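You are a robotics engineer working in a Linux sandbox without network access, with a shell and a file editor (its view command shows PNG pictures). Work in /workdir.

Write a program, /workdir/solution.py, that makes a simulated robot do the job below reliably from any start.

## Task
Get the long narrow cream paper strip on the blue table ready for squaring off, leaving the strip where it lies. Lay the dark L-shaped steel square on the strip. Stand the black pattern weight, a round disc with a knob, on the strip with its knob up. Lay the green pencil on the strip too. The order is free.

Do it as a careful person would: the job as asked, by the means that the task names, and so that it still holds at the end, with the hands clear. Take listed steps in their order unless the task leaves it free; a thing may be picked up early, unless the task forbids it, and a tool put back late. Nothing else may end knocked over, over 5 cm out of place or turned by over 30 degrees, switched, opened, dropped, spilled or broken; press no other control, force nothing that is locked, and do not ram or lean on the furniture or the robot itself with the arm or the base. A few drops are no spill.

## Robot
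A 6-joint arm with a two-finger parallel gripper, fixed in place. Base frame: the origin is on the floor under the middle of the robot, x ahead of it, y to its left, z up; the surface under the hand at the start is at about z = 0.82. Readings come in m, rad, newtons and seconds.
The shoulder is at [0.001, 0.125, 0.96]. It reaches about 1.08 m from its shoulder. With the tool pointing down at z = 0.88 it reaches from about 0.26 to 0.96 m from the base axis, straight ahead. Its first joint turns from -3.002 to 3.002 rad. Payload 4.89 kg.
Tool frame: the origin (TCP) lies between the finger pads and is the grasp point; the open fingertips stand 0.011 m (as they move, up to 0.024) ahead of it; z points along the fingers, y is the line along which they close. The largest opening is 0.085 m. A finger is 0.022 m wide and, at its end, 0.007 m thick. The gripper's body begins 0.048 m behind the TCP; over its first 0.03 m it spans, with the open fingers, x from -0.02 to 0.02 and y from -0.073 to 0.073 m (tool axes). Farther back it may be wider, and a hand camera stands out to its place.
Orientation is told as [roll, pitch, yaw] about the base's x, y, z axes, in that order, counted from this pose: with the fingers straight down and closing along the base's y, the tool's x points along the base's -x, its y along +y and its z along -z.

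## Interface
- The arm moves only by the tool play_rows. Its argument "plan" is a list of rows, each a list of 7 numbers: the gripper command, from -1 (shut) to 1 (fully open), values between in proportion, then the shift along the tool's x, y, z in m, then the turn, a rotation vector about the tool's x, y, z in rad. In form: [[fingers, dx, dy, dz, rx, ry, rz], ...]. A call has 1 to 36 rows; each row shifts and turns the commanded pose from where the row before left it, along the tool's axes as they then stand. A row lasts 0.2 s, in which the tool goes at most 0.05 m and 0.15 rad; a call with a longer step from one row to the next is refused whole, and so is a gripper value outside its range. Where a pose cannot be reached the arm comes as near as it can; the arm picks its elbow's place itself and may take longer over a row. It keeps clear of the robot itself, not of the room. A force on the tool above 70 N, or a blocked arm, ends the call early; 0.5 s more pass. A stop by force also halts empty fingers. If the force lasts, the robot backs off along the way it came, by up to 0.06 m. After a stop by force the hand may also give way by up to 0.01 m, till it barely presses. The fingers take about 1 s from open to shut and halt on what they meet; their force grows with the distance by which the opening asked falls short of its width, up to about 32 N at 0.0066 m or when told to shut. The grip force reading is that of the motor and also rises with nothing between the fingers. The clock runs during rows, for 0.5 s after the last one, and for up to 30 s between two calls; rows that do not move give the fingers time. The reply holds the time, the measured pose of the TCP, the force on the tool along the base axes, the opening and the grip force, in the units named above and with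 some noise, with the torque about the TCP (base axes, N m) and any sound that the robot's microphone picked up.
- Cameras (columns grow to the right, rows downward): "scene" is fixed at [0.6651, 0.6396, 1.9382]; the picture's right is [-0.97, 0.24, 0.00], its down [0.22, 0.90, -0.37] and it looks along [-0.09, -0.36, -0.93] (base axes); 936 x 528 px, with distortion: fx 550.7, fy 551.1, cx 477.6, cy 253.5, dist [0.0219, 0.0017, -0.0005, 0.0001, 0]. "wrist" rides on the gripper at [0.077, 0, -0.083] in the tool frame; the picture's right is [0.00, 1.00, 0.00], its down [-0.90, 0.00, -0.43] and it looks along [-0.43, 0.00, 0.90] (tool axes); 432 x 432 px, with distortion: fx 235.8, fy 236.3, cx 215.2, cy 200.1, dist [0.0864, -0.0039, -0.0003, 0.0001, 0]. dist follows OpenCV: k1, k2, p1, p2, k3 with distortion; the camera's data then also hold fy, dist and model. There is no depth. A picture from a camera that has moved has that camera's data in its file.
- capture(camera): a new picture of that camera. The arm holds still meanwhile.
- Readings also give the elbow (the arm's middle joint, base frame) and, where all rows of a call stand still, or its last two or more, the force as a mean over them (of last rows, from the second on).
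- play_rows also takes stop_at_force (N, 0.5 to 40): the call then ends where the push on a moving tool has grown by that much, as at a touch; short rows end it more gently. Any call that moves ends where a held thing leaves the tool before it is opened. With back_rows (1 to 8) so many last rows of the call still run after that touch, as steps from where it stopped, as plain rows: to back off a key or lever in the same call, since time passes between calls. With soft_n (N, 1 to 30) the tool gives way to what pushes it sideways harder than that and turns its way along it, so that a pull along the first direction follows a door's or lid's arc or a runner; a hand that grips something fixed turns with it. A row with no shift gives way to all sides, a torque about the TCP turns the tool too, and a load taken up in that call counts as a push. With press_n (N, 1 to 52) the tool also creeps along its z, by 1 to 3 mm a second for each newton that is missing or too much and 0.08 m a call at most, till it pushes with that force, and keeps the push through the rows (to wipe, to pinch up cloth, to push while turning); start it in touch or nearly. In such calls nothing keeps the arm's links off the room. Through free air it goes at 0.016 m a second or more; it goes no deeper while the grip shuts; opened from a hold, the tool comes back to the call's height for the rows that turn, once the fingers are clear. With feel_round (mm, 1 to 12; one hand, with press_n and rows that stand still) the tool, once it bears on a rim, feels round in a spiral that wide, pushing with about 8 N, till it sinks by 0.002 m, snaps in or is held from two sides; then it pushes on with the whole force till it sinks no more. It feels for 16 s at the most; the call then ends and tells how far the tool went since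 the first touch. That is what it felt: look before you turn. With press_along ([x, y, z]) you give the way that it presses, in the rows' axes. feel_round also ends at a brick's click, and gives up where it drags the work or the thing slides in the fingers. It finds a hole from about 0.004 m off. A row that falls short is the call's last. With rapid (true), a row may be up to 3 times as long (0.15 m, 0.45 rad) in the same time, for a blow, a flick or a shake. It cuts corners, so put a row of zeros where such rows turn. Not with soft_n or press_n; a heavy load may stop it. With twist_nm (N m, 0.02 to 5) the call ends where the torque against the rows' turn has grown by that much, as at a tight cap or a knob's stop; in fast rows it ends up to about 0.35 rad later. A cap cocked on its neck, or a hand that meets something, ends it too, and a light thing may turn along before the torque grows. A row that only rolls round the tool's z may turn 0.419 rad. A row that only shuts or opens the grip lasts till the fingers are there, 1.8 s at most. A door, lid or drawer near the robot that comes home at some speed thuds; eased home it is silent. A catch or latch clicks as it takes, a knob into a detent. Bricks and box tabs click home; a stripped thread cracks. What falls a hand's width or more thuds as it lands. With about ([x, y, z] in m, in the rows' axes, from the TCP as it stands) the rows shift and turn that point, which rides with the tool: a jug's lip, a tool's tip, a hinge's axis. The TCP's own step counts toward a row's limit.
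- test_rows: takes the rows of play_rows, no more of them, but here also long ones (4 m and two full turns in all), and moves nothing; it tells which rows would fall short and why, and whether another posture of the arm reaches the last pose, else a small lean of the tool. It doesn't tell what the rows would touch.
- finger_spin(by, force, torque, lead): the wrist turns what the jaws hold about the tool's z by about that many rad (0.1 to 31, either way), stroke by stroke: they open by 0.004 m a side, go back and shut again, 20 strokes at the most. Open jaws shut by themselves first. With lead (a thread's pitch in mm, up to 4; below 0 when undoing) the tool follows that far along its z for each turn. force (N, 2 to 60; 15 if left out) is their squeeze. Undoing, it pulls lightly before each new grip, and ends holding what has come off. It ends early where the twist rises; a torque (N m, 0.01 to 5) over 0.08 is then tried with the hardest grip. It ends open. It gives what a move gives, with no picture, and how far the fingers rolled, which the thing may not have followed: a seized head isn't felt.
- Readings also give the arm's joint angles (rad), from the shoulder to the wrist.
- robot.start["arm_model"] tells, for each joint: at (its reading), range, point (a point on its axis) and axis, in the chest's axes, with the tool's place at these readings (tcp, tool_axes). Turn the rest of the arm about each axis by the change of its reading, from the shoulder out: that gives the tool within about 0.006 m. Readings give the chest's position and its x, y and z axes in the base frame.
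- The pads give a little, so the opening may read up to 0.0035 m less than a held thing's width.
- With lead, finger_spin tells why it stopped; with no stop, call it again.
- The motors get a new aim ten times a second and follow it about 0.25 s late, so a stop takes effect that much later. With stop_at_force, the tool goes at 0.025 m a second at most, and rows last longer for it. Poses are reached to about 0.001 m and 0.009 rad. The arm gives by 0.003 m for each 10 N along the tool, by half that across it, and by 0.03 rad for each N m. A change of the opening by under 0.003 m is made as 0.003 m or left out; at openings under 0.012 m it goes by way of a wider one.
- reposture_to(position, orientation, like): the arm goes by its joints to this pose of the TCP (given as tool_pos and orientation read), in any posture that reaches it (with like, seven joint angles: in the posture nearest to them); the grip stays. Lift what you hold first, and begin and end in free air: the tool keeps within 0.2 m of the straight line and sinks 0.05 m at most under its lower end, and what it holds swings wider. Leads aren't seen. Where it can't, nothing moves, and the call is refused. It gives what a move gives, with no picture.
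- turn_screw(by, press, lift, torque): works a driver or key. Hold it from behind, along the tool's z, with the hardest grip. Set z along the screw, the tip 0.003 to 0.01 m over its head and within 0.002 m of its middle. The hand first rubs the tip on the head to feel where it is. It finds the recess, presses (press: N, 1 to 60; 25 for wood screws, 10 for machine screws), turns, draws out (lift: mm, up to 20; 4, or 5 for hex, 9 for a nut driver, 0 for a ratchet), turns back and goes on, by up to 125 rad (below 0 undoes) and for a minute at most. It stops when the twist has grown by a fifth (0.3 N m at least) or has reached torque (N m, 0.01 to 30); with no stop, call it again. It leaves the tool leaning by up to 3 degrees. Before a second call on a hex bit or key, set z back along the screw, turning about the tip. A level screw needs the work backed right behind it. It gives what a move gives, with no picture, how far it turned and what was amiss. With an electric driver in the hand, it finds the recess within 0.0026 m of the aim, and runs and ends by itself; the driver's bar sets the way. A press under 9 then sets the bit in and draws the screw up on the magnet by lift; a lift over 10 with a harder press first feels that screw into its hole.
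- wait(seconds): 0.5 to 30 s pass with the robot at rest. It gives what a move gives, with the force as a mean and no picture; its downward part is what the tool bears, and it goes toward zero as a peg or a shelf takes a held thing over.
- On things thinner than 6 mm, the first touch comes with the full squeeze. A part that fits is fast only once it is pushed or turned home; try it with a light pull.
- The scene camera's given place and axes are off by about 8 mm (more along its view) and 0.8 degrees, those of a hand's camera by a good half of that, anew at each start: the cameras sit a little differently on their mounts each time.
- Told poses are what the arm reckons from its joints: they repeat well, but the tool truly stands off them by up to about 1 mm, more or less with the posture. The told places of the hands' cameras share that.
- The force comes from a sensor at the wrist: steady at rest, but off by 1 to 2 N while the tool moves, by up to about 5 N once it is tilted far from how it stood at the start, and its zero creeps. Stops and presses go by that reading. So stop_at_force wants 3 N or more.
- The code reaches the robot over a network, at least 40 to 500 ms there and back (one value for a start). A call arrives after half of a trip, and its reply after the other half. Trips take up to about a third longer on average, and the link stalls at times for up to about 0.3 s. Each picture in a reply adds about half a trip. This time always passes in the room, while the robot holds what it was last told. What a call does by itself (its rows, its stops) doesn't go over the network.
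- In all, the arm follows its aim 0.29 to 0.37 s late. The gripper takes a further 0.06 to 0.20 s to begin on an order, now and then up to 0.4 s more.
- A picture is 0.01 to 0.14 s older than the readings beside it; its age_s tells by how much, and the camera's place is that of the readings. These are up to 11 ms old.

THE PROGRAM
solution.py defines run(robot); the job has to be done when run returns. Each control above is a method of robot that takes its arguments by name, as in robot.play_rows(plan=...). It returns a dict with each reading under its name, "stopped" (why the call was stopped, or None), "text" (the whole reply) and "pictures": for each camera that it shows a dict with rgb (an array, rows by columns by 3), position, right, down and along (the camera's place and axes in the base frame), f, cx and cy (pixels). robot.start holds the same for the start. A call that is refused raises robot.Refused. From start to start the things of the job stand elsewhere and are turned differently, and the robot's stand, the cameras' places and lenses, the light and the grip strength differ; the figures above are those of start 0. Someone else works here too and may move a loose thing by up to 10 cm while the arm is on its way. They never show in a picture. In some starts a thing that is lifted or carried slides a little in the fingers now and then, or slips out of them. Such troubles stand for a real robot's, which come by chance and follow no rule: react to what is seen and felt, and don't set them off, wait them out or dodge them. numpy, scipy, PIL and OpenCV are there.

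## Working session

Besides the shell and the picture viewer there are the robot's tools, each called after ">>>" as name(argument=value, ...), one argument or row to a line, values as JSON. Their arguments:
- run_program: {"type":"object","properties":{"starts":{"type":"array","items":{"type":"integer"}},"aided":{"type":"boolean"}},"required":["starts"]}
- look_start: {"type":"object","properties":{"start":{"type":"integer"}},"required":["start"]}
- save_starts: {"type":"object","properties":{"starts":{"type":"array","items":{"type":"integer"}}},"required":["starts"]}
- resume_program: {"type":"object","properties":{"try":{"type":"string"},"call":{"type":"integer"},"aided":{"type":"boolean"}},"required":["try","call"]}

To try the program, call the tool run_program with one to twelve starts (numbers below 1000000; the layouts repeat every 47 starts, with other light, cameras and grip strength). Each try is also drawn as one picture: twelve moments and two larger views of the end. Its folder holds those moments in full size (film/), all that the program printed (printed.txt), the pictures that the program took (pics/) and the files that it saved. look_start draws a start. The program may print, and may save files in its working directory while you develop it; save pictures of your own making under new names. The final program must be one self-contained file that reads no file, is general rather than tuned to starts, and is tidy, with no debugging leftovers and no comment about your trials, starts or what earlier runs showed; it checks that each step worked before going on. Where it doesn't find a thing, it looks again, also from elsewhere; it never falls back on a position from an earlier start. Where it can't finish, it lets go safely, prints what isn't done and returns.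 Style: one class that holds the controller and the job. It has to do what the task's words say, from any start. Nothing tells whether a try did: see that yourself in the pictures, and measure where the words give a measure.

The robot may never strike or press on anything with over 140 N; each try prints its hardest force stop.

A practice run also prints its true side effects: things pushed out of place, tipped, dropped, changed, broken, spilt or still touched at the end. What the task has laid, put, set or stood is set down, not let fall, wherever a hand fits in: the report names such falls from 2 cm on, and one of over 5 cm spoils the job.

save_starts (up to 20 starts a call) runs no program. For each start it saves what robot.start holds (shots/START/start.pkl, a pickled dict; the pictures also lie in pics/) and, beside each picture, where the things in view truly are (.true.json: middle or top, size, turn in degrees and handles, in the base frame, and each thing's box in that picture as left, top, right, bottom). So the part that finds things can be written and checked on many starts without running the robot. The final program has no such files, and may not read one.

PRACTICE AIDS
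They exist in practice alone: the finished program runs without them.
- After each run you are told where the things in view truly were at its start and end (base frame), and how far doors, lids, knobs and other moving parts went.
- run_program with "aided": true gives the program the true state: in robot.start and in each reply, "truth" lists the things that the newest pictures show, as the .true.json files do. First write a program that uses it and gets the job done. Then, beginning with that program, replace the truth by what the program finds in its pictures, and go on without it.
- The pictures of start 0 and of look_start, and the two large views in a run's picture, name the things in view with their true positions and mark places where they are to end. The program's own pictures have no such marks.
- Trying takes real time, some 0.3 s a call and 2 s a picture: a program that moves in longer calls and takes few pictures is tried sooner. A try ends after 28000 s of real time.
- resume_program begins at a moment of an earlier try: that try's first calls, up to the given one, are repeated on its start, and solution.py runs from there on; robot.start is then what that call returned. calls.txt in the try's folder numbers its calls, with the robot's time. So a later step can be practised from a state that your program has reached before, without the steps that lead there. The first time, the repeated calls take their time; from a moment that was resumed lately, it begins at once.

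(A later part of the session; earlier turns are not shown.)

>>> run_program(
  starts=[20024,20025,20026,20027,20028,20029,20030,20031,20032,20033,20034,20035],
)

```text
start 20024: the program ran to its end; ended at 137 s after 72 calls; force stops 0; side effects: none; picture: runs/030_start20024/film.png
truly, at the start (base frame, m): steel square middle [0.955, 0.036, 0.821], turned 39.0 degrees; long paper strip middle [0.422, 0.4, 0.821], its own corners [[0.048, 0.675, 0.836], [0.726, 0.039, 0.82], [0.802, 0.114, 0.82], [0.144, 0.72, 0.821]], 100% lying open; black pattern weight middle [0.78, 0.455, 0.847], turned 111.0 degrees; green pencil middle [0.482, 0.588, 0.824], turned 165.0 degrees; pattern sheet middle [0.425, 0.304, 0.82], its own corners [[0.248, 0.449, 0.82], [0.441, 0.077, 0.816], [0.596, 0.155, 0.82], [0.417, 0.535, 0.82]], 100% lying open
truly, at the end (base frame, m): steel square middle [0.613, 0.161, 0.821], turned 137.0 degrees; long paper strip middle [0.422, 0.4, 0.821], its own corners [[0.048, 0.676, 0.836], [0.727, 0.039, 0.82], [0.802, 0.114, 0.82], [0.144, 0.72, 0.821]], 100% lying open; black pattern weight middle [0.249, 0.558, 0.847], turned 151.0 degrees; green pencil middle [0.653, 0.178, 0.824], turned 136.0 degrees; pattern sheet middle [0.425, 0.304, 0.82], its own corners [[0.248, 0.449, 0.82], [0.441, 0.077, 0.816], [0.596, 0.155, 0.82], [0.417, 0.535, 0.82]], 100% lying open
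truly, parts that move: black binder clip arm turns from 0 (shut) to 30 (open) degrees: -0 at the start, -0 to -0 on the way, -0 at the end; silver binder clip arm turns from 0 (shut) to 30 (open) degrees: -0 at the start, -0 to -0 on the way, -0 at the end
All three are on the strip.

start 20025: the program ran to its end; ended at 125 s after 64 calls; force stops 0; side effects: none; picture: runs/030_start20025/film.png
truly, at the start (base frame, m): steel square middle [1.021, 0.04, 0.821], turned -139.0 degrees; long paper strip middle [0.493, 0.4, 0.821], its own corners [[0.119, 0.675, 0.836], [0.797, 0.039, 0.82], [0.872, 0.114, 0.82], [0.215, 0.72, 0.821]], 100% lying open; black pattern weight middle [0.773, 0.637, 0.847], turned -11.0 degrees; green pencil middle [0.822, 0.509, 0.824], turned 45.0 degrees; pattern sheet middle [0.496, 0.304, 0.82], its own corners [[0.318, 0.449, 0.82], [0.512, 0.077, 0.816], [0.667, 0.155, 0.82], [0.488, 0.535, 0.82]], 100% lying open
truly, at the end (base frame, m): steel square middle [0.685, 0.161, 0.821], turned 136.0 degrees; long paper strip middle [0.493, 0.4, 0.821], its own corners [[0.119, 0.676, 0.836], [0.797, 0.039, 0.82], [0.872, 0.114, 0.82], [0.215, 0.72, 0.821]], 100% lying open; black pattern weight middle [0.322, 0.56, 0.847], turned 14.0 degrees; green pencil middle [0.722, 0.181, 0.824], turned -44.0 degrees; pattern sheet middle [0.496, 0.304, 0.82], its own corners [[0.318, 0.449, 0.82], [0.512, 0.077, 0.816], [0.667, 0.155, 0.82], [0.488, 0.535, 0.82]], 100% lying open
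truly, parts that move: black binder clip arm turns from 0 (shut) to 30 (open) degrees: -0 at the start, -0 to -0 on the way, -0 at the end
All three are on the strip.

start 20026: the program ran to its end; ended at 231 s after 110 calls; force stops 0; side effects: none; picture: runs/030_start20026/film.png
truly, at the start (base frame, m): steel square middle [0.889, -0.11, 0.821], turned -142.0 degrees; long paper strip middle [0.422, 0.4, 0.821], its own corners [[0.048, 0.675, 0.836], [0.726, 0.039, 0.82], [0.802, 0.114, 0.82], [0.144, 0.72, 0.821]], 100% lying open; black pattern weight middle [0.794, 0.499, 0.847], turned 36.0 degrees; green pencil middle [0.434, 0.649, 0.824], turned -147.0 degrees; pattern sheet middle [0.425, 0.304, 0.82], its own corners [[0.248, 0.449, 0.82], [0.441, 0.077, 0.816], [0.596, 0.155, 0.82], [0.417, 0.535, 0.82]], 100% lying open
truly, at the end (base frame, m): steel square middle [0.613, 0.163, 0.821], turned 136.0 degrees; long paper strip middle [0.423, 0.4, 0.821], its own corners [[0.048, 0.675, 0.836], [0.727, 0.039, 0.82], [0.802, 0.114, 0.82], [0.144, 0.72, 0.821]], 100% lying open; black pattern weight middle [0.249, 0.559, 0.847], turned 74.0 degrees; green pencil middle [0.654, 0.18, 0.824], turned 136.0 degrees; pattern sheet middle [0.426, 0.304, 0.82], its own corners [[0.248, 0.449, 0.82], [0.441, 0.077, 0.816], [0.596, 0.155, 0.82], [0.417, 0.535, 0.82]], 100% lying open
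truly, parts that move: black binder clip arm turns from 0 (shut) to 30 (open) degrees: -0 at the start, -0 to -0 on the way, -0 at the end; silver binder clip arm turns from 0 (shut) to 30 (open) degrees: -0 at the start, -0 to -0 on the way, -0 at the end
The square slipped or was stopped on the way.
The square slipped or was stopped on the way.
The pencil slipped or was stopped on the way.
All three are on the strip.

start 20027: the program ran to its end; ended at 198 s after 105 calls; force stops 0; side effects: none; picture: runs/030_start20027/film.png
truly, at the start (base frame, m): steel square middle [0.834, 0.015, 0.821], turned -132.0 degrees; long paper strip middle [0.422, 0.471, 0.821], its own corners [[0.048, 0.746, 0.836], [0.726, 0.11, 0.82], [0.802, 0.185, 0.82], [0.144, 0.791, 0.821]], 100% lying open; black pattern weight middle [0.608, 0.655, 0.847], turned -35.0 degrees; green pencil middle [0.471, 0.748, 0.824], turned -143.0 degrees; pattern sheet middle [0.425, 0.375, 0.82], its own corners [[0.248, 0.52, 0.82], [0.441, 0.147, 0.816], [0.596, 0.226, 0.82], [0.417, 0.606, 0.82]], 100% lying open
truly, at the end (base frame, m): steel square middle [0.612, 0.234, 0.821], turned 137.0 degrees; long paper strip middle [0.424, 0.469, 0.821], its own corners [[0.05, 0.745, 0.836], [0.728, 0.108, 0.82], [0.803, 0.184, 0.82], [0.146, 0.789, 0.821]], 100% lying open; black pattern weight middle [0.252, 0.632, 0.847], turned -10.0 degrees; green pencil middle [0.656, 0.246, 0.824], turned 137.0 degrees; pattern sheet middle [0.427, 0.374, 0.82], its own corners [[0.249, 0.519, 0.82], [0.443, 0.146, 0.816], [0.598, 0.225, 0.82], [0.418, 0.605, 0.82]], 100% lying open
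The square slipped or was stopped on the way.
The square slipped or was stopped on the way.
The square slipped or was stopped on the way.
All three are on the strip.

start 20028: the program ran to its end; ended at 150 s after 73 calls; force stops 0; side effects: none; picture: runs/030_start20028/film.png
truly, at the start (base frame, m): steel square middle [1.037, 0.112, 0.821], turned -47.0 degrees; long paper strip middle [0.387, 0.436, 0.821], its own corners [[0.013, 0.711, 0.836], [0.691, 0.074, 0.82], [0.766, 0.15, 0.82], [0.109, 0.755, 0.821]], 100% lying open; black pattern weight middle [0.846, 0.506, 0.847], turned 132.0 degrees; green pencil middle [0.64, 0.508, 0.824], turned 150.0 degrees; pattern sheet middle [0.39, 0.34, 0.82], its own corners [[0.212, 0.485, 0.82], [0.406, 0.112, 0.816], [0.561, 0.191, 0.82], [0.381, 0.571, 0.82]], 100% lying open
truly, at the end (base frame, m): steel square middle [0.577, 0.198, 0.821], turned 137.0 degrees; long paper strip middle [0.387, 0.436, 0.821], its own corners [[0.013, 0.711, 0.836], [0.691, 0.074, 0.82], [0.766, 0.15, 0.82], [0.109, 0.755, 0.821]], 100% lying open; black pattern weight middle [0.215, 0.597, 0.847], turned 179.0 degrees; green pencil middle [0.621, 0.215, 0.824], turned 136.0 degrees; pattern sheet middle [0.39, 0.34, 0.82], its own corners [[0.212, 0.485, 0.82], [0.406, 0.112, 0.816], [0.561, 0.191, 0.82], [0.381, 0.571, 0.82]], 100% lying open
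truly, parts that move: black binder clip arm turns from 0 (shut) to 30 (open) degrees: -0 at the start, -0 to -0 on the way, -0 at the end; silver binder clip arm turns from 0 (shut) to 30 (open) degrees: -0 at the start, -0 to -0 on the way, -0 at the end
All three are on the strip.

start 20029: the program ran to its end; ended at 225 s after 111 calls; force stops 0; side effects: none; picture: runs/030_start20029/film.png
truly, at the start (base frame, m): steel square middle [0.928, -0.073, 0.821], turned -59.0 degrees; long paper strip middle [0.422, 0.4, 0.821], its own corners [[0.048, 0.675, 0.836], [0.726, 0.039, 0.82], [0.801, 0.115, 0.82], [0.144, 0.72, 0.821]], 100% lying open; black pattern weight middle [0.814, 0.33, 0.847], turned -60.0 degrees; green pencil middle [0.469, 0.52, 0.824], turned -42.0 degrees; pattern sheet middle [0.425, 0.304, 0.82], its own corners [[0.247, 0.449, 0.82], [0.441, 0.077, 0.816], [0.596, 0.156, 0.82], [0.417, 0.535, 0.82]], 100% lying open
truly, at the end (base frame, m): steel square middle [0.612, 0.162, 0.821], turned 136.0 degrees; long paper strip middle [0.422, 0.4, 0.821], its own corners [[0.048, 0.676, 0.836], [0.726, 0.039, 0.82], [0.801, 0.114, 0.82], [0.144, 0.72, 0.821]], 100% lying open; black pattern weight middle [0.251, 0.566, 0.847], turned -12.0 degrees; green pencil middle [0.655, 0.179, 0.824], turned -43.0 degrees; pattern sheet middle [0.425, 0.304, 0.82], its own corners [[0.247, 0.449, 0.82], [0.441, 0.077, 0.816], [0.596, 0.156, 0.82], [0.417, 0.535, 0.82]], 100% lying open
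The square slipped or was stopped on the way.
The square slipped or was stopped on the way.
The square slipped or was stopped on the way.
The square slipped or was stopped on the way.
All three are on the strip.

start 20030: the program ran to its end; ended at 129 s after 64 calls; force stops 0; side effects: none; picture: runs/030_start20030/film.png
truly, at the start (base frame, m): steel square middle [0.925, 0.303, 0.821], turned 51.0 degrees; long paper strip middle [0.422, 0.471, 0.821], its own corners [[0.048, 0.746, 0.836], [0.726, 0.11, 0.82], [0.802, 0.185, 0.82], [0.144, 0.791, 0.821]], 100% lying open; black pattern weight middle [0.774, 0.636, 0.847], turned -103.0 degrees; green pencil middle [0.607, 0.547, 0.824], turned -119.0 degrees; pattern sheet middle [0.425, 0.375, 0.82], its own corners [[0.248, 0.52, 0.82], [0.441, 0.147, 0.816], [0.596, 0.226, 0.82], [0.417, 0.606, 0.82]], 100% lying open
truly, at the end (base frame, m): steel square middle [0.612, 0.233, 0.821], turned 137.0 degrees; long paper strip middle [0.422, 0.471, 0.821], its own corners [[0.048, 0.746, 0.836], [0.726, 0.11, 0.82], [0.801, 0.185, 0.82], [0.144, 0.791, 0.821]], 100% lying open; black pattern weight middle [0.25, 0.634, 0.847], turned -72.0 degrees; green pencil middle [0.652, 0.251, 0.824], turned -43.0 degrees; pattern sheet middle [0.425, 0.375, 0.82], its own corners [[0.248, 0.52, 0.82], [0.441, 0.147, 0.816], [0.596, 0.226, 0.82], [0.417, 0.606, 0.82]], 100% lying open
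truly, parts that move: black binder clip arm turns from 0 (shut) to 30 (open) degrees: -0 at the start, -0 to -0 on the way, -0 at the end; silver binder clip arm turns from 0 (shut) to 30 (open) degrees: -0 at the start, -0 to -0 on the way, -0 at the end
All three are on the strip.

start 20031: the program ran to its end; ended at 124 s after 64 calls; force stops 0; side effects: none; picture: runs/030_start20031/film.png
truly, at the start (base frame, m): steel square middle [1.048, 0.002, 0.821], turned -155.0 degrees; long paper strip middle [0.458, 0.365, 0.821], its own corners [[0.083, 0.64, 0.836], [0.762, 0.004, 0.82], [0.837, 0.079, 0.82], [0.179, 0.685, 0.821]], 100% lying open; black pattern weight middle [0.777, 0.531, 0.847], turned 73.0 degrees; green pencil middle [0.657, 0.442, 0.824], turned 100.0 degrees
truly, at the end (base frame, m): steel square middle [0.649, 0.129, 0.821], turned 136.0 degrees; long paper strip middle [0.458, 0.365, 0.821], its own corners [[0.083, 0.64, 0.836], [0.762, 0.004, 0.82], [0.837, 0.079, 0.82], [0.179, 0.685, 0.821]], 100% lying open; black pattern weight middle [0.286, 0.529, 0.847], turned 104.0 degrees; green pencil middle [0.689, 0.143, 0.824], turned 136.0 degrees; pattern sheet middle [0.461, 0.269, 0.82], its own corners [[0.283, 0.414, 0.82], [0.477, 0.041, 0.816], [0.632, 0.12, 0.82], [0.452, 0.5, 0.82]], 100% lying open
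truly, parts that move: black binder clip arm turns from 0 (shut) to 30 (open) degrees: -0 at the start, -0 to -0 on the way, -0 at the end; silver binder clip arm turns from 0 (shut) to 30 (open) degrees: -0 at the start, -0 to -0 on the way, -0 at the end
All three are on the strip.

start 20032: the program ran to its end; ended at 145 s after 64 calls; force stops 0; side effects: none; picture: runs/030_start20032/film.png
truly, at the start (base frame, m): steel square middle [1.052, -0.065, 0.821], turned -120.0 degrees; long paper strip middle [0.422, 0.33, 0.821], its own corners [[0.048, 0.605, 0.836], [0.726, -0.031, 0.82], [0.802, 0.044, 0.82], [0.144, 0.649, 0.821]], 100% lying open; black pattern weight middle [0.696, 0.292, 0.847], turned 58.0 degrees; green pencil middle [0.48, 0.632, 0.824], turned -22.0 degrees; pattern sheet middle [0.425, 0.234, 0.82], its own corners [[0.247, 0.379, 0.82], [0.441, 0.006, 0.816], [0.596, 0.085, 0.82], [0.417, 0.465, 0.82]], 100% lying open
truly, at the end (base frame, m): steel square middle [0.614, 0.092, 0.821], turned 137.0 degrees; long paper strip middle [0.422, 0.33, 0.821], its own corners [[0.048, 0.605, 0.836], [0.726, -0.031, 0.82], [0.801, 0.044, 0.82], [0.144, 0.649, 0.821]], 100% lying open; black pattern weight middle [0.251, 0.492, 0.847], turned 101.0 degrees; green pencil middle [0.652, 0.11, 0.824], turned -44.0 degrees; pattern sheet middle [0.425, 0.234, 0.82], its own corners [[0.247, 0.379, 0.82], [0.441, 0.006, 0.816], [0.596, 0.085, 0.82], [0.417, 0.465, 0.82]], 100% lying open
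truly, parts that move: black binder clip arm turns from 0 (shut) to 30 (open) degrees: -0 at the start, -0 to -0 on the way, -0 at the end; silver binder clip arm turns from 0 (shut) to 30 (open) degrees: -0 at the start, -0 to -0 on the way, -0 at the end
All three are on the strip.

start 20033: the program ran to its end; ended at 143 s after 72 calls; force stops 0; side effects: none; picture: runs/030_start20033/film.png
truly, at the start (base frame, m): steel square middle [0.951, -0.037, 0.821], turned -121.0 degrees; long paper strip middle [0.422, 0.4, 0.821], its own corners [[0.048, 0.675, 0.836], [0.726, 0.039, 0.82], [0.802, 0.114, 0.82], [0.144, 0.72, 0.821]], 100% lying open; black pattern weight middle [0.848, 0.448, 0.847], turned -55.0 degrees; green pencil middle [0.469, 0.692, 0.824], turned -137.0 degrees; pattern sheet middle [0.425, 0.304, 0.82], its own corners [[0.248, 0.449, 0.82], [0.441, 0.077, 0.816], [0.596, 0.155, 0.82], [0.417, 0.535, 0.82]], 100% lying open
truly, at the end (base frame, m): steel square middle [0.613, 0.162, 0.821], turned 137.0 degrees; long paper strip middle [0.422, 0.4, 0.821], its own corners [[0.048, 0.676, 0.836], [0.727, 0.039, 0.82], [0.802, 0.114, 0.82], [0.144, 0.72, 0.821]], 100% lying open; black pattern weight middle [0.251, 0.564, 0.847], turned -13.0 degrees; green pencil middle [0.654, 0.179, 0.824], turned 137.0 degrees; pattern sheet middle [0.425, 0.304, 0.82], its own corners [[0.248, 0.449, 0.82], [0.441, 0.077, 0.816], [0.596, 0.156, 0.82], [0.417, 0.535, 0.82]], 100% lying open
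truly, parts that move: black binder clip arm turns from 0 (shut) to 30 (open) degrees: -0 at the start, -0 to -0 on the way, -0 at the end; silver binder clip arm turns from 0 (shut) to 30 (open) degrees: -0 at the start, -0 to -0 on the way, -0 at the end
All three are on the strip.

start 20034: the program ran to its end; ended at 132 s after 64 calls; force stops 0; side effects: none; picture: runs/030_start20034/film.png
truly, at the start (base frame, m): steel square middle [1.075, 0.013, 0.821], turned -136.0 degrees; long paper strip middle [0.422, 0.4, 0.821], its own corners [[0.048, 0.675, 0.836], [0.726, 0.039, 0.82], [0.802, 0.114, 0.82], [0.144, 0.72, 0.821]], 100% lying open; black pattern weight middle [0.561, 0.496, 0.847], turned -31.0 degrees; green pencil middle [0.624, 0.685, 0.824], turned 83.0 degrees; pattern sheet middle [0.425, 0.304, 0.82], its own corners [[0.248, 0.449, 0.82], [0.441, 0.077, 0.816], [0.596, 0.155, 0.82], [0.417, 0.535, 0.82]], 100% lying open
truly, at the end (base frame, m): steel square middle [0.614, 0.163, 0.821], turned 136.0 degrees; long paper strip middle [0.422, 0.4, 0.821], its own corners [[0.048, 0.676, 0.836], [0.726, 0.039, 0.82], [0.801, 0.114, 0.82], [0.144, 0.72, 0.821]], 100% lying open; black pattern weight middle [0.25, 0.561, 0.847], turned -7.0 degrees; green pencil middle [0.654, 0.179, 0.824], turned 136.0 degrees; pattern sheet middle [0.425, 0.304, 0.82], its own corners [[0.248, 0.449, 0.82], [0.441, 0.077, 0.816], [0.596, 0.155, 0.82], [0.417, 0.535, 0.82]], 100% lying open
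truly, parts that move: black binder clip arm turns from 0 (shut) to 30 (open) degrees: -0 at the start, -0 to -0 on the way, -0 at the end; silver binder clip arm turns from 0 (shut) to 30 (open) degrees: -0 at the start, -0 to -0 on the way, -0 at the end
All three are on the strip.

start 20035: the program ran to its end; ended at 157 s after 78 calls; force stops 0; side effects: none; picture: runs/030_start20035/film.png
truly, at the start (base frame, m): steel square middle [0.797, -0.162, 0.821], turned -175.0 degrees; long paper strip middle [0.422, 0.4, 0.821], its own corners [[0.048, 0.675, 0.836], [0.726, 0.039, 0.82], [0.801, 0.115, 0.82], [0.144, 0.72, 0.821]], 100% lying open; black pattern weight middle [0.785, 0.472, 0.847], turned -58.0 degrees; green pencil middle [0.628, 0.629, 0.824], turned -70.0 degrees; pattern sheet middle [0.425, 0.304, 0.82], its own corners [[0.247, 0.449, 0.82], [0.441, 0.077, 0.816], [0.596, 0.156, 0.82], [0.417, 0.535, 0.82]], 100% lying open
truly, at the end (base frame, m): steel square middle [0.613, 0.164, 0.821], turned 137.0 degrees; long paper strip middle [0.422, 0.4, 0.821], its own corners [[0.048, 0.676, 0.836], [0.726, 0.039, 0.82], [0.801, 0.115, 0.82], [0.144, 0.72, 0.821]], 100% lying open; black pattern weight middle [0.25, 0.562, 0.847], turned -22.0 degrees; green pencil middle [0.656, 0.18, 0.824], turned -44.0 degrees; pattern sheet middle [0.425, 0.304, 0.82], its own corners [[0.247, 0.449, 0.82], [0.441, 0.077, 0.816], [0.596, 0.156, 0.82], [0.417, 0.535, 0.82]], 100% lying open
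The pencil slipped or was stopped on the way.
All three are on the strip.
```

>>> run_program(
  starts=[47014,47016,47018,47020,47021,47022,47023,47030,47033,47035,47036,47038],
)

```text
start 47014: the program ran to its end; ended at 223 s after 99 calls; force stops 0; side effects: none; picture: runs/031_start47014/film.png
truly, at the start (base frame, m): steel square middle [0.976, 0.012, 0.821], turned -120.0 degrees; long paper strip middle [0.458, 0.365, 0.821], its own corners [[0.084, 0.64, 0.836], [0.762, 0.004, 0.82], [0.837, 0.079, 0.82], [0.18, 0.685, 0.821]], 100% lying open; black pattern weight middle [0.788, 0.317, 0.847], turned -90.0 degrees; green pencil middle [0.47, 0.659, 0.824], turned -54.0 degrees; pattern sheet middle [0.461, 0.269, 0.82], its own corners [[0.283, 0.414, 0.82], [0.477, 0.041, 0.816], [0.632, 0.12, 0.82], [0.452, 0.5, 0.82]], 100% lying open
truly, at the end (base frame, m): steel square middle [0.65, 0.127, 0.821], turned 136.0 degrees; long paper strip middle [0.458, 0.365, 0.821], its own corners [[0.083, 0.64, 0.836], [0.763, 0.005, 0.82], [0.838, 0.08, 0.82], [0.179, 0.685, 0.821]], 100% lying open; black pattern weight middle [0.288, 0.528, 0.847], turned -47.0 degrees; green pencil middle [0.687, 0.142, 0.824], turned -43.0 degrees; pattern sheet middle [0.461, 0.269, 0.82], its own corners [[0.283, 0.414, 0.82], [0.477, 0.042, 0.816], [0.632, 0.121, 0.82], [0.451, 0.5, 0.82]], 100% lying open
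truly, parts that move: black binder clip arm turns from 0 (shut) to 30 (open) degrees: -0 at the start, -0 to -0 on the way, -0 at the end
The square slipped or was stopped on the way.
The pencil slipped or was stopped on the way.
All three are on the strip.

start 47016: the program ran to its end; ended at 131 s after 66 calls; force stops 0; side effects: none; picture: runs/031_start47016/film.png
truly, at the start (base frame, m): steel square middle [0.985, 0.113, 0.821], turned -47.0 degrees; long paper strip middle [0.387, 0.436, 0.821], its own corners [[0.013, 0.711, 0.836], [0.691, 0.074, 0.82], [0.766, 0.15, 0.82], [0.109, 0.755, 0.821]], 100% lying open; black pattern weight middle [0.909, 0.46, 0.847], turned -134.0 degrees; green pencil middle [0.715, 0.528, 0.824], turned -153.0 degrees; pattern sheet middle [0.39, 0.34, 0.82], its own corners [[0.212, 0.485, 0.82], [0.406, 0.112, 0.816], [0.561, 0.191, 0.82], [0.381, 0.571, 0.82]], 100% lying open
truly, at the end (base frame, m): steel square middle [0.577, 0.198, 0.821], turned 136.0 degrees; long paper strip middle [0.387, 0.436, 0.821], its own corners [[0.013, 0.711, 0.836], [0.691, 0.074, 0.82], [0.766, 0.15, 0.82], [0.109, 0.756, 0.821]], 100% lying open; black pattern weight middle [0.216, 0.599, 0.847], turned -87.0 degrees; green pencil middle [0.617, 0.216, 0.824], turned 136.0 degrees; pattern sheet middle [0.39, 0.34, 0.82], its own corners [[0.212, 0.485, 0.82], [0.406, 0.112, 0.816], [0.561, 0.191, 0.82], [0.381, 0.571, 0.82]], 100% lying open
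truly, parts that move: black binder clip arm turns from 0 (shut) to 30 (open) degrees: -0 at the start, -0 to -0 on the way, -0 at the end; silver binder clip arm turns from 0 (shut) to 30 (open) degrees: -0 at the start, -0 to -0 on the way, -0 at the end
All three are on the strip.

start 47018: the program ran to its end; ended at 140 s after 64 calls; force stops 0; side effects: none; picture: runs/031_start47018/film.png
truly, at the start (base frame, m): steel square middle [0.776, 0.302, 0.821], turned 123.0 degrees; long paper strip middle [0.352, 0.4, 0.821], its own corners [[-0.022, 0.675, 0.836], [0.656, 0.039, 0.82], [0.731, 0.114, 0.82], [0.073, 0.72, 0.821]], 100% lying open; black pattern weight middle [0.526, 0.52, 0.847], turned -165.0 degrees; green pencil middle [0.446, 0.726, 0.824], turned 9.0 degrees; pattern sheet middle [0.355, 0.304, 0.82], its own corners [[0.177, 0.449, 0.82], [0.37, 0.077, 0.816], [0.525, 0.155, 0.82], [0.346, 0.535, 0.82]], 100% lying open
truly, at the end (base frame, m): steel square middle [0.541, 0.164, 0.821], turned 136.0 degrees; long paper strip middle [0.352, 0.4, 0.821], its own corners [[-0.023, 0.676, 0.836], [0.656, 0.039, 0.82], [0.731, 0.114, 0.82], [0.073, 0.72, 0.821]], 100% lying open; black pattern weight middle [0.18, 0.561, 0.847], turned -132.0 degrees; green pencil middle [0.58, 0.181, 0.824], turned -44.0 degrees; pattern sheet middle [0.355, 0.304, 0.82], its own corners [[0.177, 0.449, 0.82], [0.37, 0.077, 0.816], [0.525, 0.155, 0.82], [0.346, 0.535, 0.82]], 100% lying open
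truly, parts that move: black binder clip arm turns from 0 (shut) to 30 (open) degrees: -0 at the start, -0 to -0 on the way, -0 at the end
All three are on the strip.

start 47020: the program ran to its end; ended at 200 s after 86 calls; force stops 0; side effects: none; picture: runs/031_start47020/film.png
truly, at the start (base frame, m): steel square middle [0.98, 0.036, 0.821], turned 52.0 degrees; long paper strip middle [0.493, 0.4, 0.821], its own corners [[0.119, 0.675, 0.836], [0.797, 0.039, 0.82], [0.872, 0.114, 0.82], [0.215, 0.72, 0.821]], 100% lying open; black pattern weight middle [0.852, 0.409, 0.847], turned 19.0 degrees; green pencil middle [0.522, 0.677, 0.824], turned 102.0 degrees; pattern sheet middle [0.496, 0.304, 0.82], its own corners [[0.318, 0.449, 0.82], [0.512, 0.077, 0.816], [0.667, 0.155, 0.82], [0.488, 0.535, 0.82]], 100% lying open
truly, at the end (base frame, m): steel square middle [0.684, 0.163, 0.821], turned 136.0 degrees; long paper strip middle [0.493, 0.401, 0.821], its own corners [[0.119, 0.676, 0.836], [0.798, 0.04, 0.82], [0.873, 0.115, 0.82], [0.215, 0.72, 0.821]], 100% lying open; black pattern weight middle [0.322, 0.561, 0.847], turned 56.0 degrees; green pencil middle [0.726, 0.181, 0.824], turned 136.0 degrees; pattern sheet middle [0.497, 0.304, 0.82], its own corners [[0.318, 0.449, 0.82], [0.513, 0.077, 0.816], [0.668, 0.156, 0.82], [0.488, 0.535, 0.82]], 100% lying open
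truly, parts that move: black binder clip arm turns from 0 (shut) to 30 (open) degrees: -0 at the start, -0 to -0 on the way, -0 at the end; silver binder clip arm turns from 0 (shut) to 30 (open) degrees: -0 at the start, -0 to -0 on the way, -0 at the end
The weight slipped or was stopped on the way.
The square slipped or was stopped on the way.
All three are on the strip.

start 47021: the program ran to its end; ended at 175 s after 89 calls; force stops 0; side effects: none; picture: runs/031_start47021/film.png
truly, at the start (base frame, m): steel square middle [1.042, -0.026, 0.821], turned -8.0 degrees; long paper strip middle [0.458, 0.365, 0.821], its own corners [[0.083, 0.64, 0.836], [0.762, 0.004, 0.82], [0.837, 0.079, 0.82], [0.179, 0.685, 0.821]], 100% lying open; black pattern weight middle [0.75, 0.55, 0.847], turned 19.0 degrees; green pencil middle [0.643, 0.661, 0.824], turned -9.0 degrees; pattern sheet middle [0.461, 0.269, 0.82], its own corners [[0.283, 0.414, 0.82], [0.476, 0.041, 0.816], [0.631, 0.12, 0.82], [0.452, 0.5, 0.82]], 100% lying open
truly, at the end (base frame, m): steel square middle [0.65, 0.13, 0.821], turned 135.0 degrees; long paper strip middle [0.457, 0.365, 0.821], its own corners [[0.083, 0.641, 0.836], [0.761, 0.003, 0.82], [0.836, 0.078, 0.82], [0.179, 0.685, 0.821]], 100% lying open; black pattern weight middle [0.287, 0.525, 0.847], turned 47.0 degrees; green pencil middle [0.689, 0.142, 0.824], turned -43.0 degrees; pattern sheet middle [0.458, 0.271, 0.82], its own corners [[0.28, 0.417, 0.82], [0.473, 0.044, 0.816], [0.629, 0.123, 0.82], [0.45, 0.503, 0.82]], 100% lying open
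truly, parts that move: black binder clip arm turns from 0 (shut) to 30 (open) degrees: -0 at the start, -0 to -0 on the way, -0 at the end; silver binder clip arm turns from 0 (shut) to 30 (open) degrees: -0 at the start, -0 to -0 on the way, -0 at the end
The square slipped or was stopped on the way.
The pencil slipped or was stopped on the way.
All three are on the strip.

start 47022: the program ran to its end; ended at 134 s after 65 calls; force stops 0; side effects: none; picture: runs/031_start47022/film.png
truly, at the start (base frame, m): steel square middle [1.039, 0.038, 0.821], turned -20.0 degrees; long paper strip middle [0.458, 0.436, 0.821], its own corners [[0.084, 0.711, 0.836], [0.762, 0.074, 0.82], [0.837, 0.15, 0.82], [0.18, 0.755, 0.821]], 100% lying open; black pattern weight middle [0.804, 0.301, 0.847], turned -69.0 degrees; green pencil middle [0.536, 0.734, 0.824], turned 1.0 degrees; pattern sheet middle [0.461, 0.34, 0.82], its own corners [[0.283, 0.485, 0.82], [0.477, 0.112, 0.816], [0.632, 0.191, 0.82], [0.452, 0.571, 0.82]], 100% lying open
truly, at the end (base frame, m): steel square middle [0.648, 0.201, 0.821], turned 136.0 degrees; long paper strip middle [0.458, 0.436, 0.821], its own corners [[0.083, 0.711, 0.836], [0.762, 0.074, 0.82], [0.837, 0.15, 0.82], [0.179, 0.756, 0.821]], 100% lying open; black pattern weight middle [0.286, 0.597, 0.847], turned -21.0 degrees; green pencil middle [0.687, 0.217, 0.824], turned -44.0 degrees; pattern sheet middle [0.461, 0.34, 0.82], its own corners [[0.283, 0.485, 0.82], [0.476, 0.112, 0.816], [0.632, 0.191, 0.82], [0.452, 0.571, 0.82]], 100% lying open
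truly, parts that move: black binder clip arm turns from 0 (shut) to 30 (open) degrees: -0 at the start, -0 to -0 on the way, -0 at the end
All three are on the strip.

start 47023: the program ran to its end; ended at 143 s after 65 calls; force stops 0; side effects: none; picture: runs/031_start47023/film.png
truly, at the start (base frame, m): steel square middle [1.119, 0.049, 0.821], turned -36.0 degrees; long paper strip middle [0.493, 0.4, 0.821], its own corners [[0.119, 0.675, 0.836], [0.797, 0.039, 0.82], [0.872, 0.114, 0.82], [0.215, 0.72, 0.821]], 100% lying open; black pattern weight middle [0.834, 0.303, 0.847], turned 111.0 degrees; green pencil middle [0.666, 0.509, 0.824], turned -179.0 degrees; pattern sheet middle [0.496, 0.304, 0.82], its own corners [[0.318, 0.449, 0.82], [0.512, 0.077, 0.816], [0.667, 0.155, 0.82], [0.488, 0.535, 0.82]], 100% lying open
truly, at the end (base frame, m): steel square middle [0.685, 0.165, 0.821], turned 136.0 degrees; long paper strip middle [0.493, 0.4, 0.821], its own corners [[0.119, 0.676, 0.836], [0.797, 0.039, 0.82], [0.872, 0.114, 0.82], [0.215, 0.72, 0.821]], 100% lying open; black pattern weight middle [0.322, 0.562, 0.847], turned 154.0 degrees; green pencil middle [0.725, 0.18, 0.824], turned 136.0 degrees; pattern sheet middle [0.496, 0.304, 0.82], its own corners [[0.318, 0.449, 0.82], [0.512, 0.077, 0.816], [0.667, 0.155, 0.82], [0.488, 0.535, 0.82]], 100% lying open
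truly, parts that move: black binder clip arm turns from 0 (shut) to 30 (open) degrees: -0 at the start, -0 to -0 on the way, -0 at the end; silver binder clip arm turns from 0 (shut) to 30 (open) degrees: -0 at the start, -0 to -0 on the way, -0 at the end
All three are on the strip.

start 47030: the program ran to its end; ended at 135 s after 64 calls; force stops 0; side effects: none; picture: runs/031_start47030/film.png
truly, at the start (base frame, m): steel square middle [0.892, -0.117, 0.821], turned -71.0 degrees; long paper strip middle [0.387, 0.365, 0.821], its own corners [[0.013, 0.64, 0.836], [0.691, 0.004, 0.82], [0.766, 0.079, 0.82], [0.109, 0.685, 0.821]], 100% lying open; black pattern weight middle [0.764, 0.509, 0.847], turned -59.0 degrees; green pencil middle [0.379, 0.564, 0.824], turned 155.0 degrees; pattern sheet middle [0.39, 0.269, 0.82], its own corners [[0.212, 0.414, 0.82], [0.406, 0.041, 0.816], [0.561, 0.12, 0.82], [0.381, 0.5, 0.82]], 100% lying open
truly, at the end (base frame, m): steel square middle [0.577, 0.126, 0.821], turned 137.0 degrees; long paper strip middle [0.387, 0.365, 0.821], its own corners [[0.013, 0.64, 0.836], [0.691, 0.004, 0.82], [0.766, 0.079, 0.82], [0.109, 0.685, 0.821]], 100% lying open; black pattern weight middle [0.215, 0.528, 0.847], turned -23.0 degrees; green pencil middle [0.621, 0.143, 0.824], turned 136.0 degrees; pattern sheet middle [0.39, 0.269, 0.82], its own corners [[0.212, 0.414, 0.82], [0.406, 0.041, 0.816], [0.561, 0.12, 0.82], [0.381, 0.5, 0.82]], 100% lying open
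All three are on the strip.

start 47033: the program ran to its end; ended at 156 s after 64 calls; force stops 0; side effects: none; picture: runs/031_start47033/film.png
truly, at the start (base frame, m): steel square middle [1.003, -0.137, 0.821], turned -114.0 degrees; long paper strip middle [0.422, 0.471, 0.821], its own corners [[0.048, 0.746, 0.836], [0.726, 0.11, 0.82], [0.801, 0.185, 0.82], [0.144, 0.791, 0.821]], 100% lying open; black pattern weight middle [0.751, 0.368, 0.847], turned 30.0 degrees; green pencil middle [0.564, 0.795, 0.824], turned -120.0 degrees
truly, at the end (base frame, m): steel square middle [0.613, 0.231, 0.821], turned 137.0 degrees; long paper strip middle [0.422, 0.471, 0.821], its own corners [[0.048, 0.746, 0.836], [0.726, 0.11, 0.82], [0.801, 0.185, 0.82], [0.144, 0.791, 0.821]], 100% lying open; black pattern weight middle [0.249, 0.633, 0.847], turned 76.0 degrees; green pencil middle [0.652, 0.249, 0.824], turned -44.0 degrees; pattern sheet middle [0.425, 0.375, 0.82], its own corners [[0.247, 0.52, 0.82], [0.441, 0.147, 0.816], [0.596, 0.226, 0.82], [0.417, 0.606, 0.82]], 100% lying open
All three are on the strip.

start 47035: the program ran to its end; ended at 124 s after 64 calls; force stops 0; side effects: none; picture: runs/031_start47035/film.png
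truly, at the start (base frame, m): steel square middle [0.88, -0.16, 0.821], turned -173.0 degrees; long paper strip middle [0.422, 0.329, 0.821], its own corners [[0.048, 0.605, 0.836], [0.726, -0.032, 0.82], [0.802, 0.043, 0.82], [0.144, 0.649, 0.821]], 100% lying open; black pattern weight middle [0.857, 0.332, 0.847], turned 36.0 degrees; green pencil middle [0.548, 0.524, 0.824], turned -72.0 degrees; pattern sheet middle [0.425, 0.233, 0.82], its own corners [[0.248, 0.379, 0.82], [0.441, 0.006, 0.816], [0.596, 0.085, 0.82], [0.417, 0.465, 0.82]], 100% lying open
truly, at the end (base frame, m): steel square middle [0.615, 0.09, 0.821], turned 136.0 degrees; long paper strip middle [0.422, 0.329, 0.821], its own corners [[0.048, 0.605, 0.836], [0.726, -0.032, 0.82], [0.802, 0.043, 0.82], [0.144, 0.649, 0.821]], 100% lying open; black pattern weight middle [0.252, 0.494, 0.847], turned 80.0 degrees; green pencil middle [0.656, 0.108, 0.824], turned -44.0 degrees; pattern sheet middle [0.425, 0.233, 0.82], its own corners [[0.248, 0.379, 0.82], [0.441, 0.006, 0.816], [0.596, 0.085, 0.82], [0.417, 0.465, 0.82]], 100% lying open
truly, parts that move: black binder clip arm turns from 0 (shut) to 30 (open) degrees: -0 at the start, -0 to -0 on the way, -0 at the end
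All three are on the strip.

start 47036: the program ran to its end; ended at 175 s after 94 calls; force stops 0; side effects: none; picture: runs/031_start47036/film.png
truly, at the start (base frame, m): steel square middle [0.93, 0.259, 0.821], turned 50.0 degrees; long paper strip middle [0.387, 0.436, 0.821], its own corners [[0.013, 0.711, 0.836], [0.691, 0.074, 0.82], [0.766, 0.15, 0.82], [0.109, 0.755, 0.821]], 100% lying open; black pattern weight middle [0.529, 0.515, 0.847], turned 168.0 degrees; green pencil middle [0.372, 0.691, 0.824], turned -65.0 degrees; pattern sheet middle [0.39, 0.34, 0.82], its own corners [[0.212, 0.485, 0.82], [0.406, 0.112, 0.816], [0.561, 0.191, 0.82], [0.381, 0.571, 0.82]], 100% lying open
truly, at the end (base frame, m): steel square middle [0.576, 0.198, 0.821], turned 136.0 degrees; long paper strip middle [0.387, 0.435, 0.821], its own corners [[0.013, 0.711, 0.836], [0.691, 0.074, 0.82], [0.766, 0.149, 0.82], [0.109, 0.755, 0.821]], 100% lying open; black pattern weight middle [0.214, 0.599, 0.847], turned -165.0 degrees; green pencil middle [0.614, 0.214, 0.824], turned -44.0 degrees; pattern sheet middle [0.39, 0.34, 0.82], its own corners [[0.212, 0.485, 0.82], [0.406, 0.112, 0.816], [0.561, 0.191, 0.82], [0.381, 0.571, 0.82]], 100% lying open
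truly, parts that move: black binder clip arm turns from 0 (shut) to 30 (open) degrees: -0 at the start, -0 to -0 on the way, -0 at the end; silver binder clip arm turns from 0 (shut) to 30 (open) degrees: -0 at the start, -0 to -0 on the way, -0 at the end
The square slipped or was stopped on the way.
The square slipped or was stopped on the way.
All three are on the strip.

start 47038: the program ran to its end; ended at 174 s after 90 calls; force stops 0; side effects: none; picture: runs/031_start47038/film.png
truly, at the start (base frame, m): steel square middle [0.957, 0.216, 0.821], turned 30.0 degrees; long paper strip middle [0.422, 0.4, 0.821], its own corners [[0.048, 0.675, 0.836], [0.726, 0.039, 0.82], [0.802, 0.114, 0.82], [0.144, 0.72, 0.821]], 100% lying open; black pattern weight middle [0.878, 0.413, 0.847], turned 4.0 degrees; green pencil middle [0.636, 0.483, 0.824], turned -124.0 degrees; pattern sheet middle [0.425, 0.304, 0.82], its own corners [[0.248, 0.449, 0.82], [0.441, 0.077, 0.816], [0.596, 0.155, 0.82], [0.417, 0.535, 0.82]], 100% lying open
truly, at the end (base frame, m): steel square middle [0.614, 0.164, 0.821], turned 136.0 degrees; long paper strip middle [0.422, 0.4, 0.821], its own corners [[0.048, 0.676, 0.836], [0.726, 0.039, 0.82], [0.802, 0.114, 0.82], [0.144, 0.72, 0.821]], 100% lying open; black pattern weight middle [0.25, 0.563, 0.847], turned 43.0 degrees; green pencil middle [0.652, 0.179, 0.824], turned -44.0 degrees; pattern sheet middle [0.425, 0.304, 0.82], its own corners [[0.248, 0.449, 0.82], [0.441, 0.077, 0.816], [0.596, 0.155, 0.82], [0.417, 0.535, 0.82]], 100% lying open
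truly, parts that move: black binder clip arm turns from 0 (shut) to 30 (open) degrees: -0 at the start, -0 to -0 on the way, -0 at the end; silver binder clip arm turns from 0 (shut) to 30 (open) degrees: -0 at the start, -0 to -0 on the way, -0 at the end
The weight slipped or was stopped on the way.
The weight slipped or was stopped on the way.
All three are on the strip.
```

```bash
cd /workdir && cmp solution.py runs/031_start47038/solution.py && cmp solution.py runs/026_start1027/solution.py && echo "same as tested"; grep -n -i -E "open\(|pickle|truth|trial|earlier|debug|imwrite|sleep" solution.py; grep -n -E "^class |^def run|print\(" solution.py; wc -l solution.py; cat runs/026*/printed.txt runs/030*/printed.txt runs/031*/printed.txt | sort | uniq -c; grep -l slipped runs/026*/printed.txt runs/030*/printed.txt runs/031*/printed.txt | wc -l
```

```text
same as tested
414:class StripJob:
708:                print(f"The {shape.name} slipped or was stopped on the way.")
760:                print("The paper strip was not found.")
767:            print("The robot refused a call:", refusal)
771:        print(f"Not done: laying the {', '.join(undone)} on the strip." if undone else "All three are on the strip.")
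774:def run(robot):
775 solution.py
     36 All three are on the strip.
      5 The pencil slipped or was stopped on the way.
     18 The square slipped or was stopped on the way.
      3 The weight slipped or was stopped on the way.
12
```

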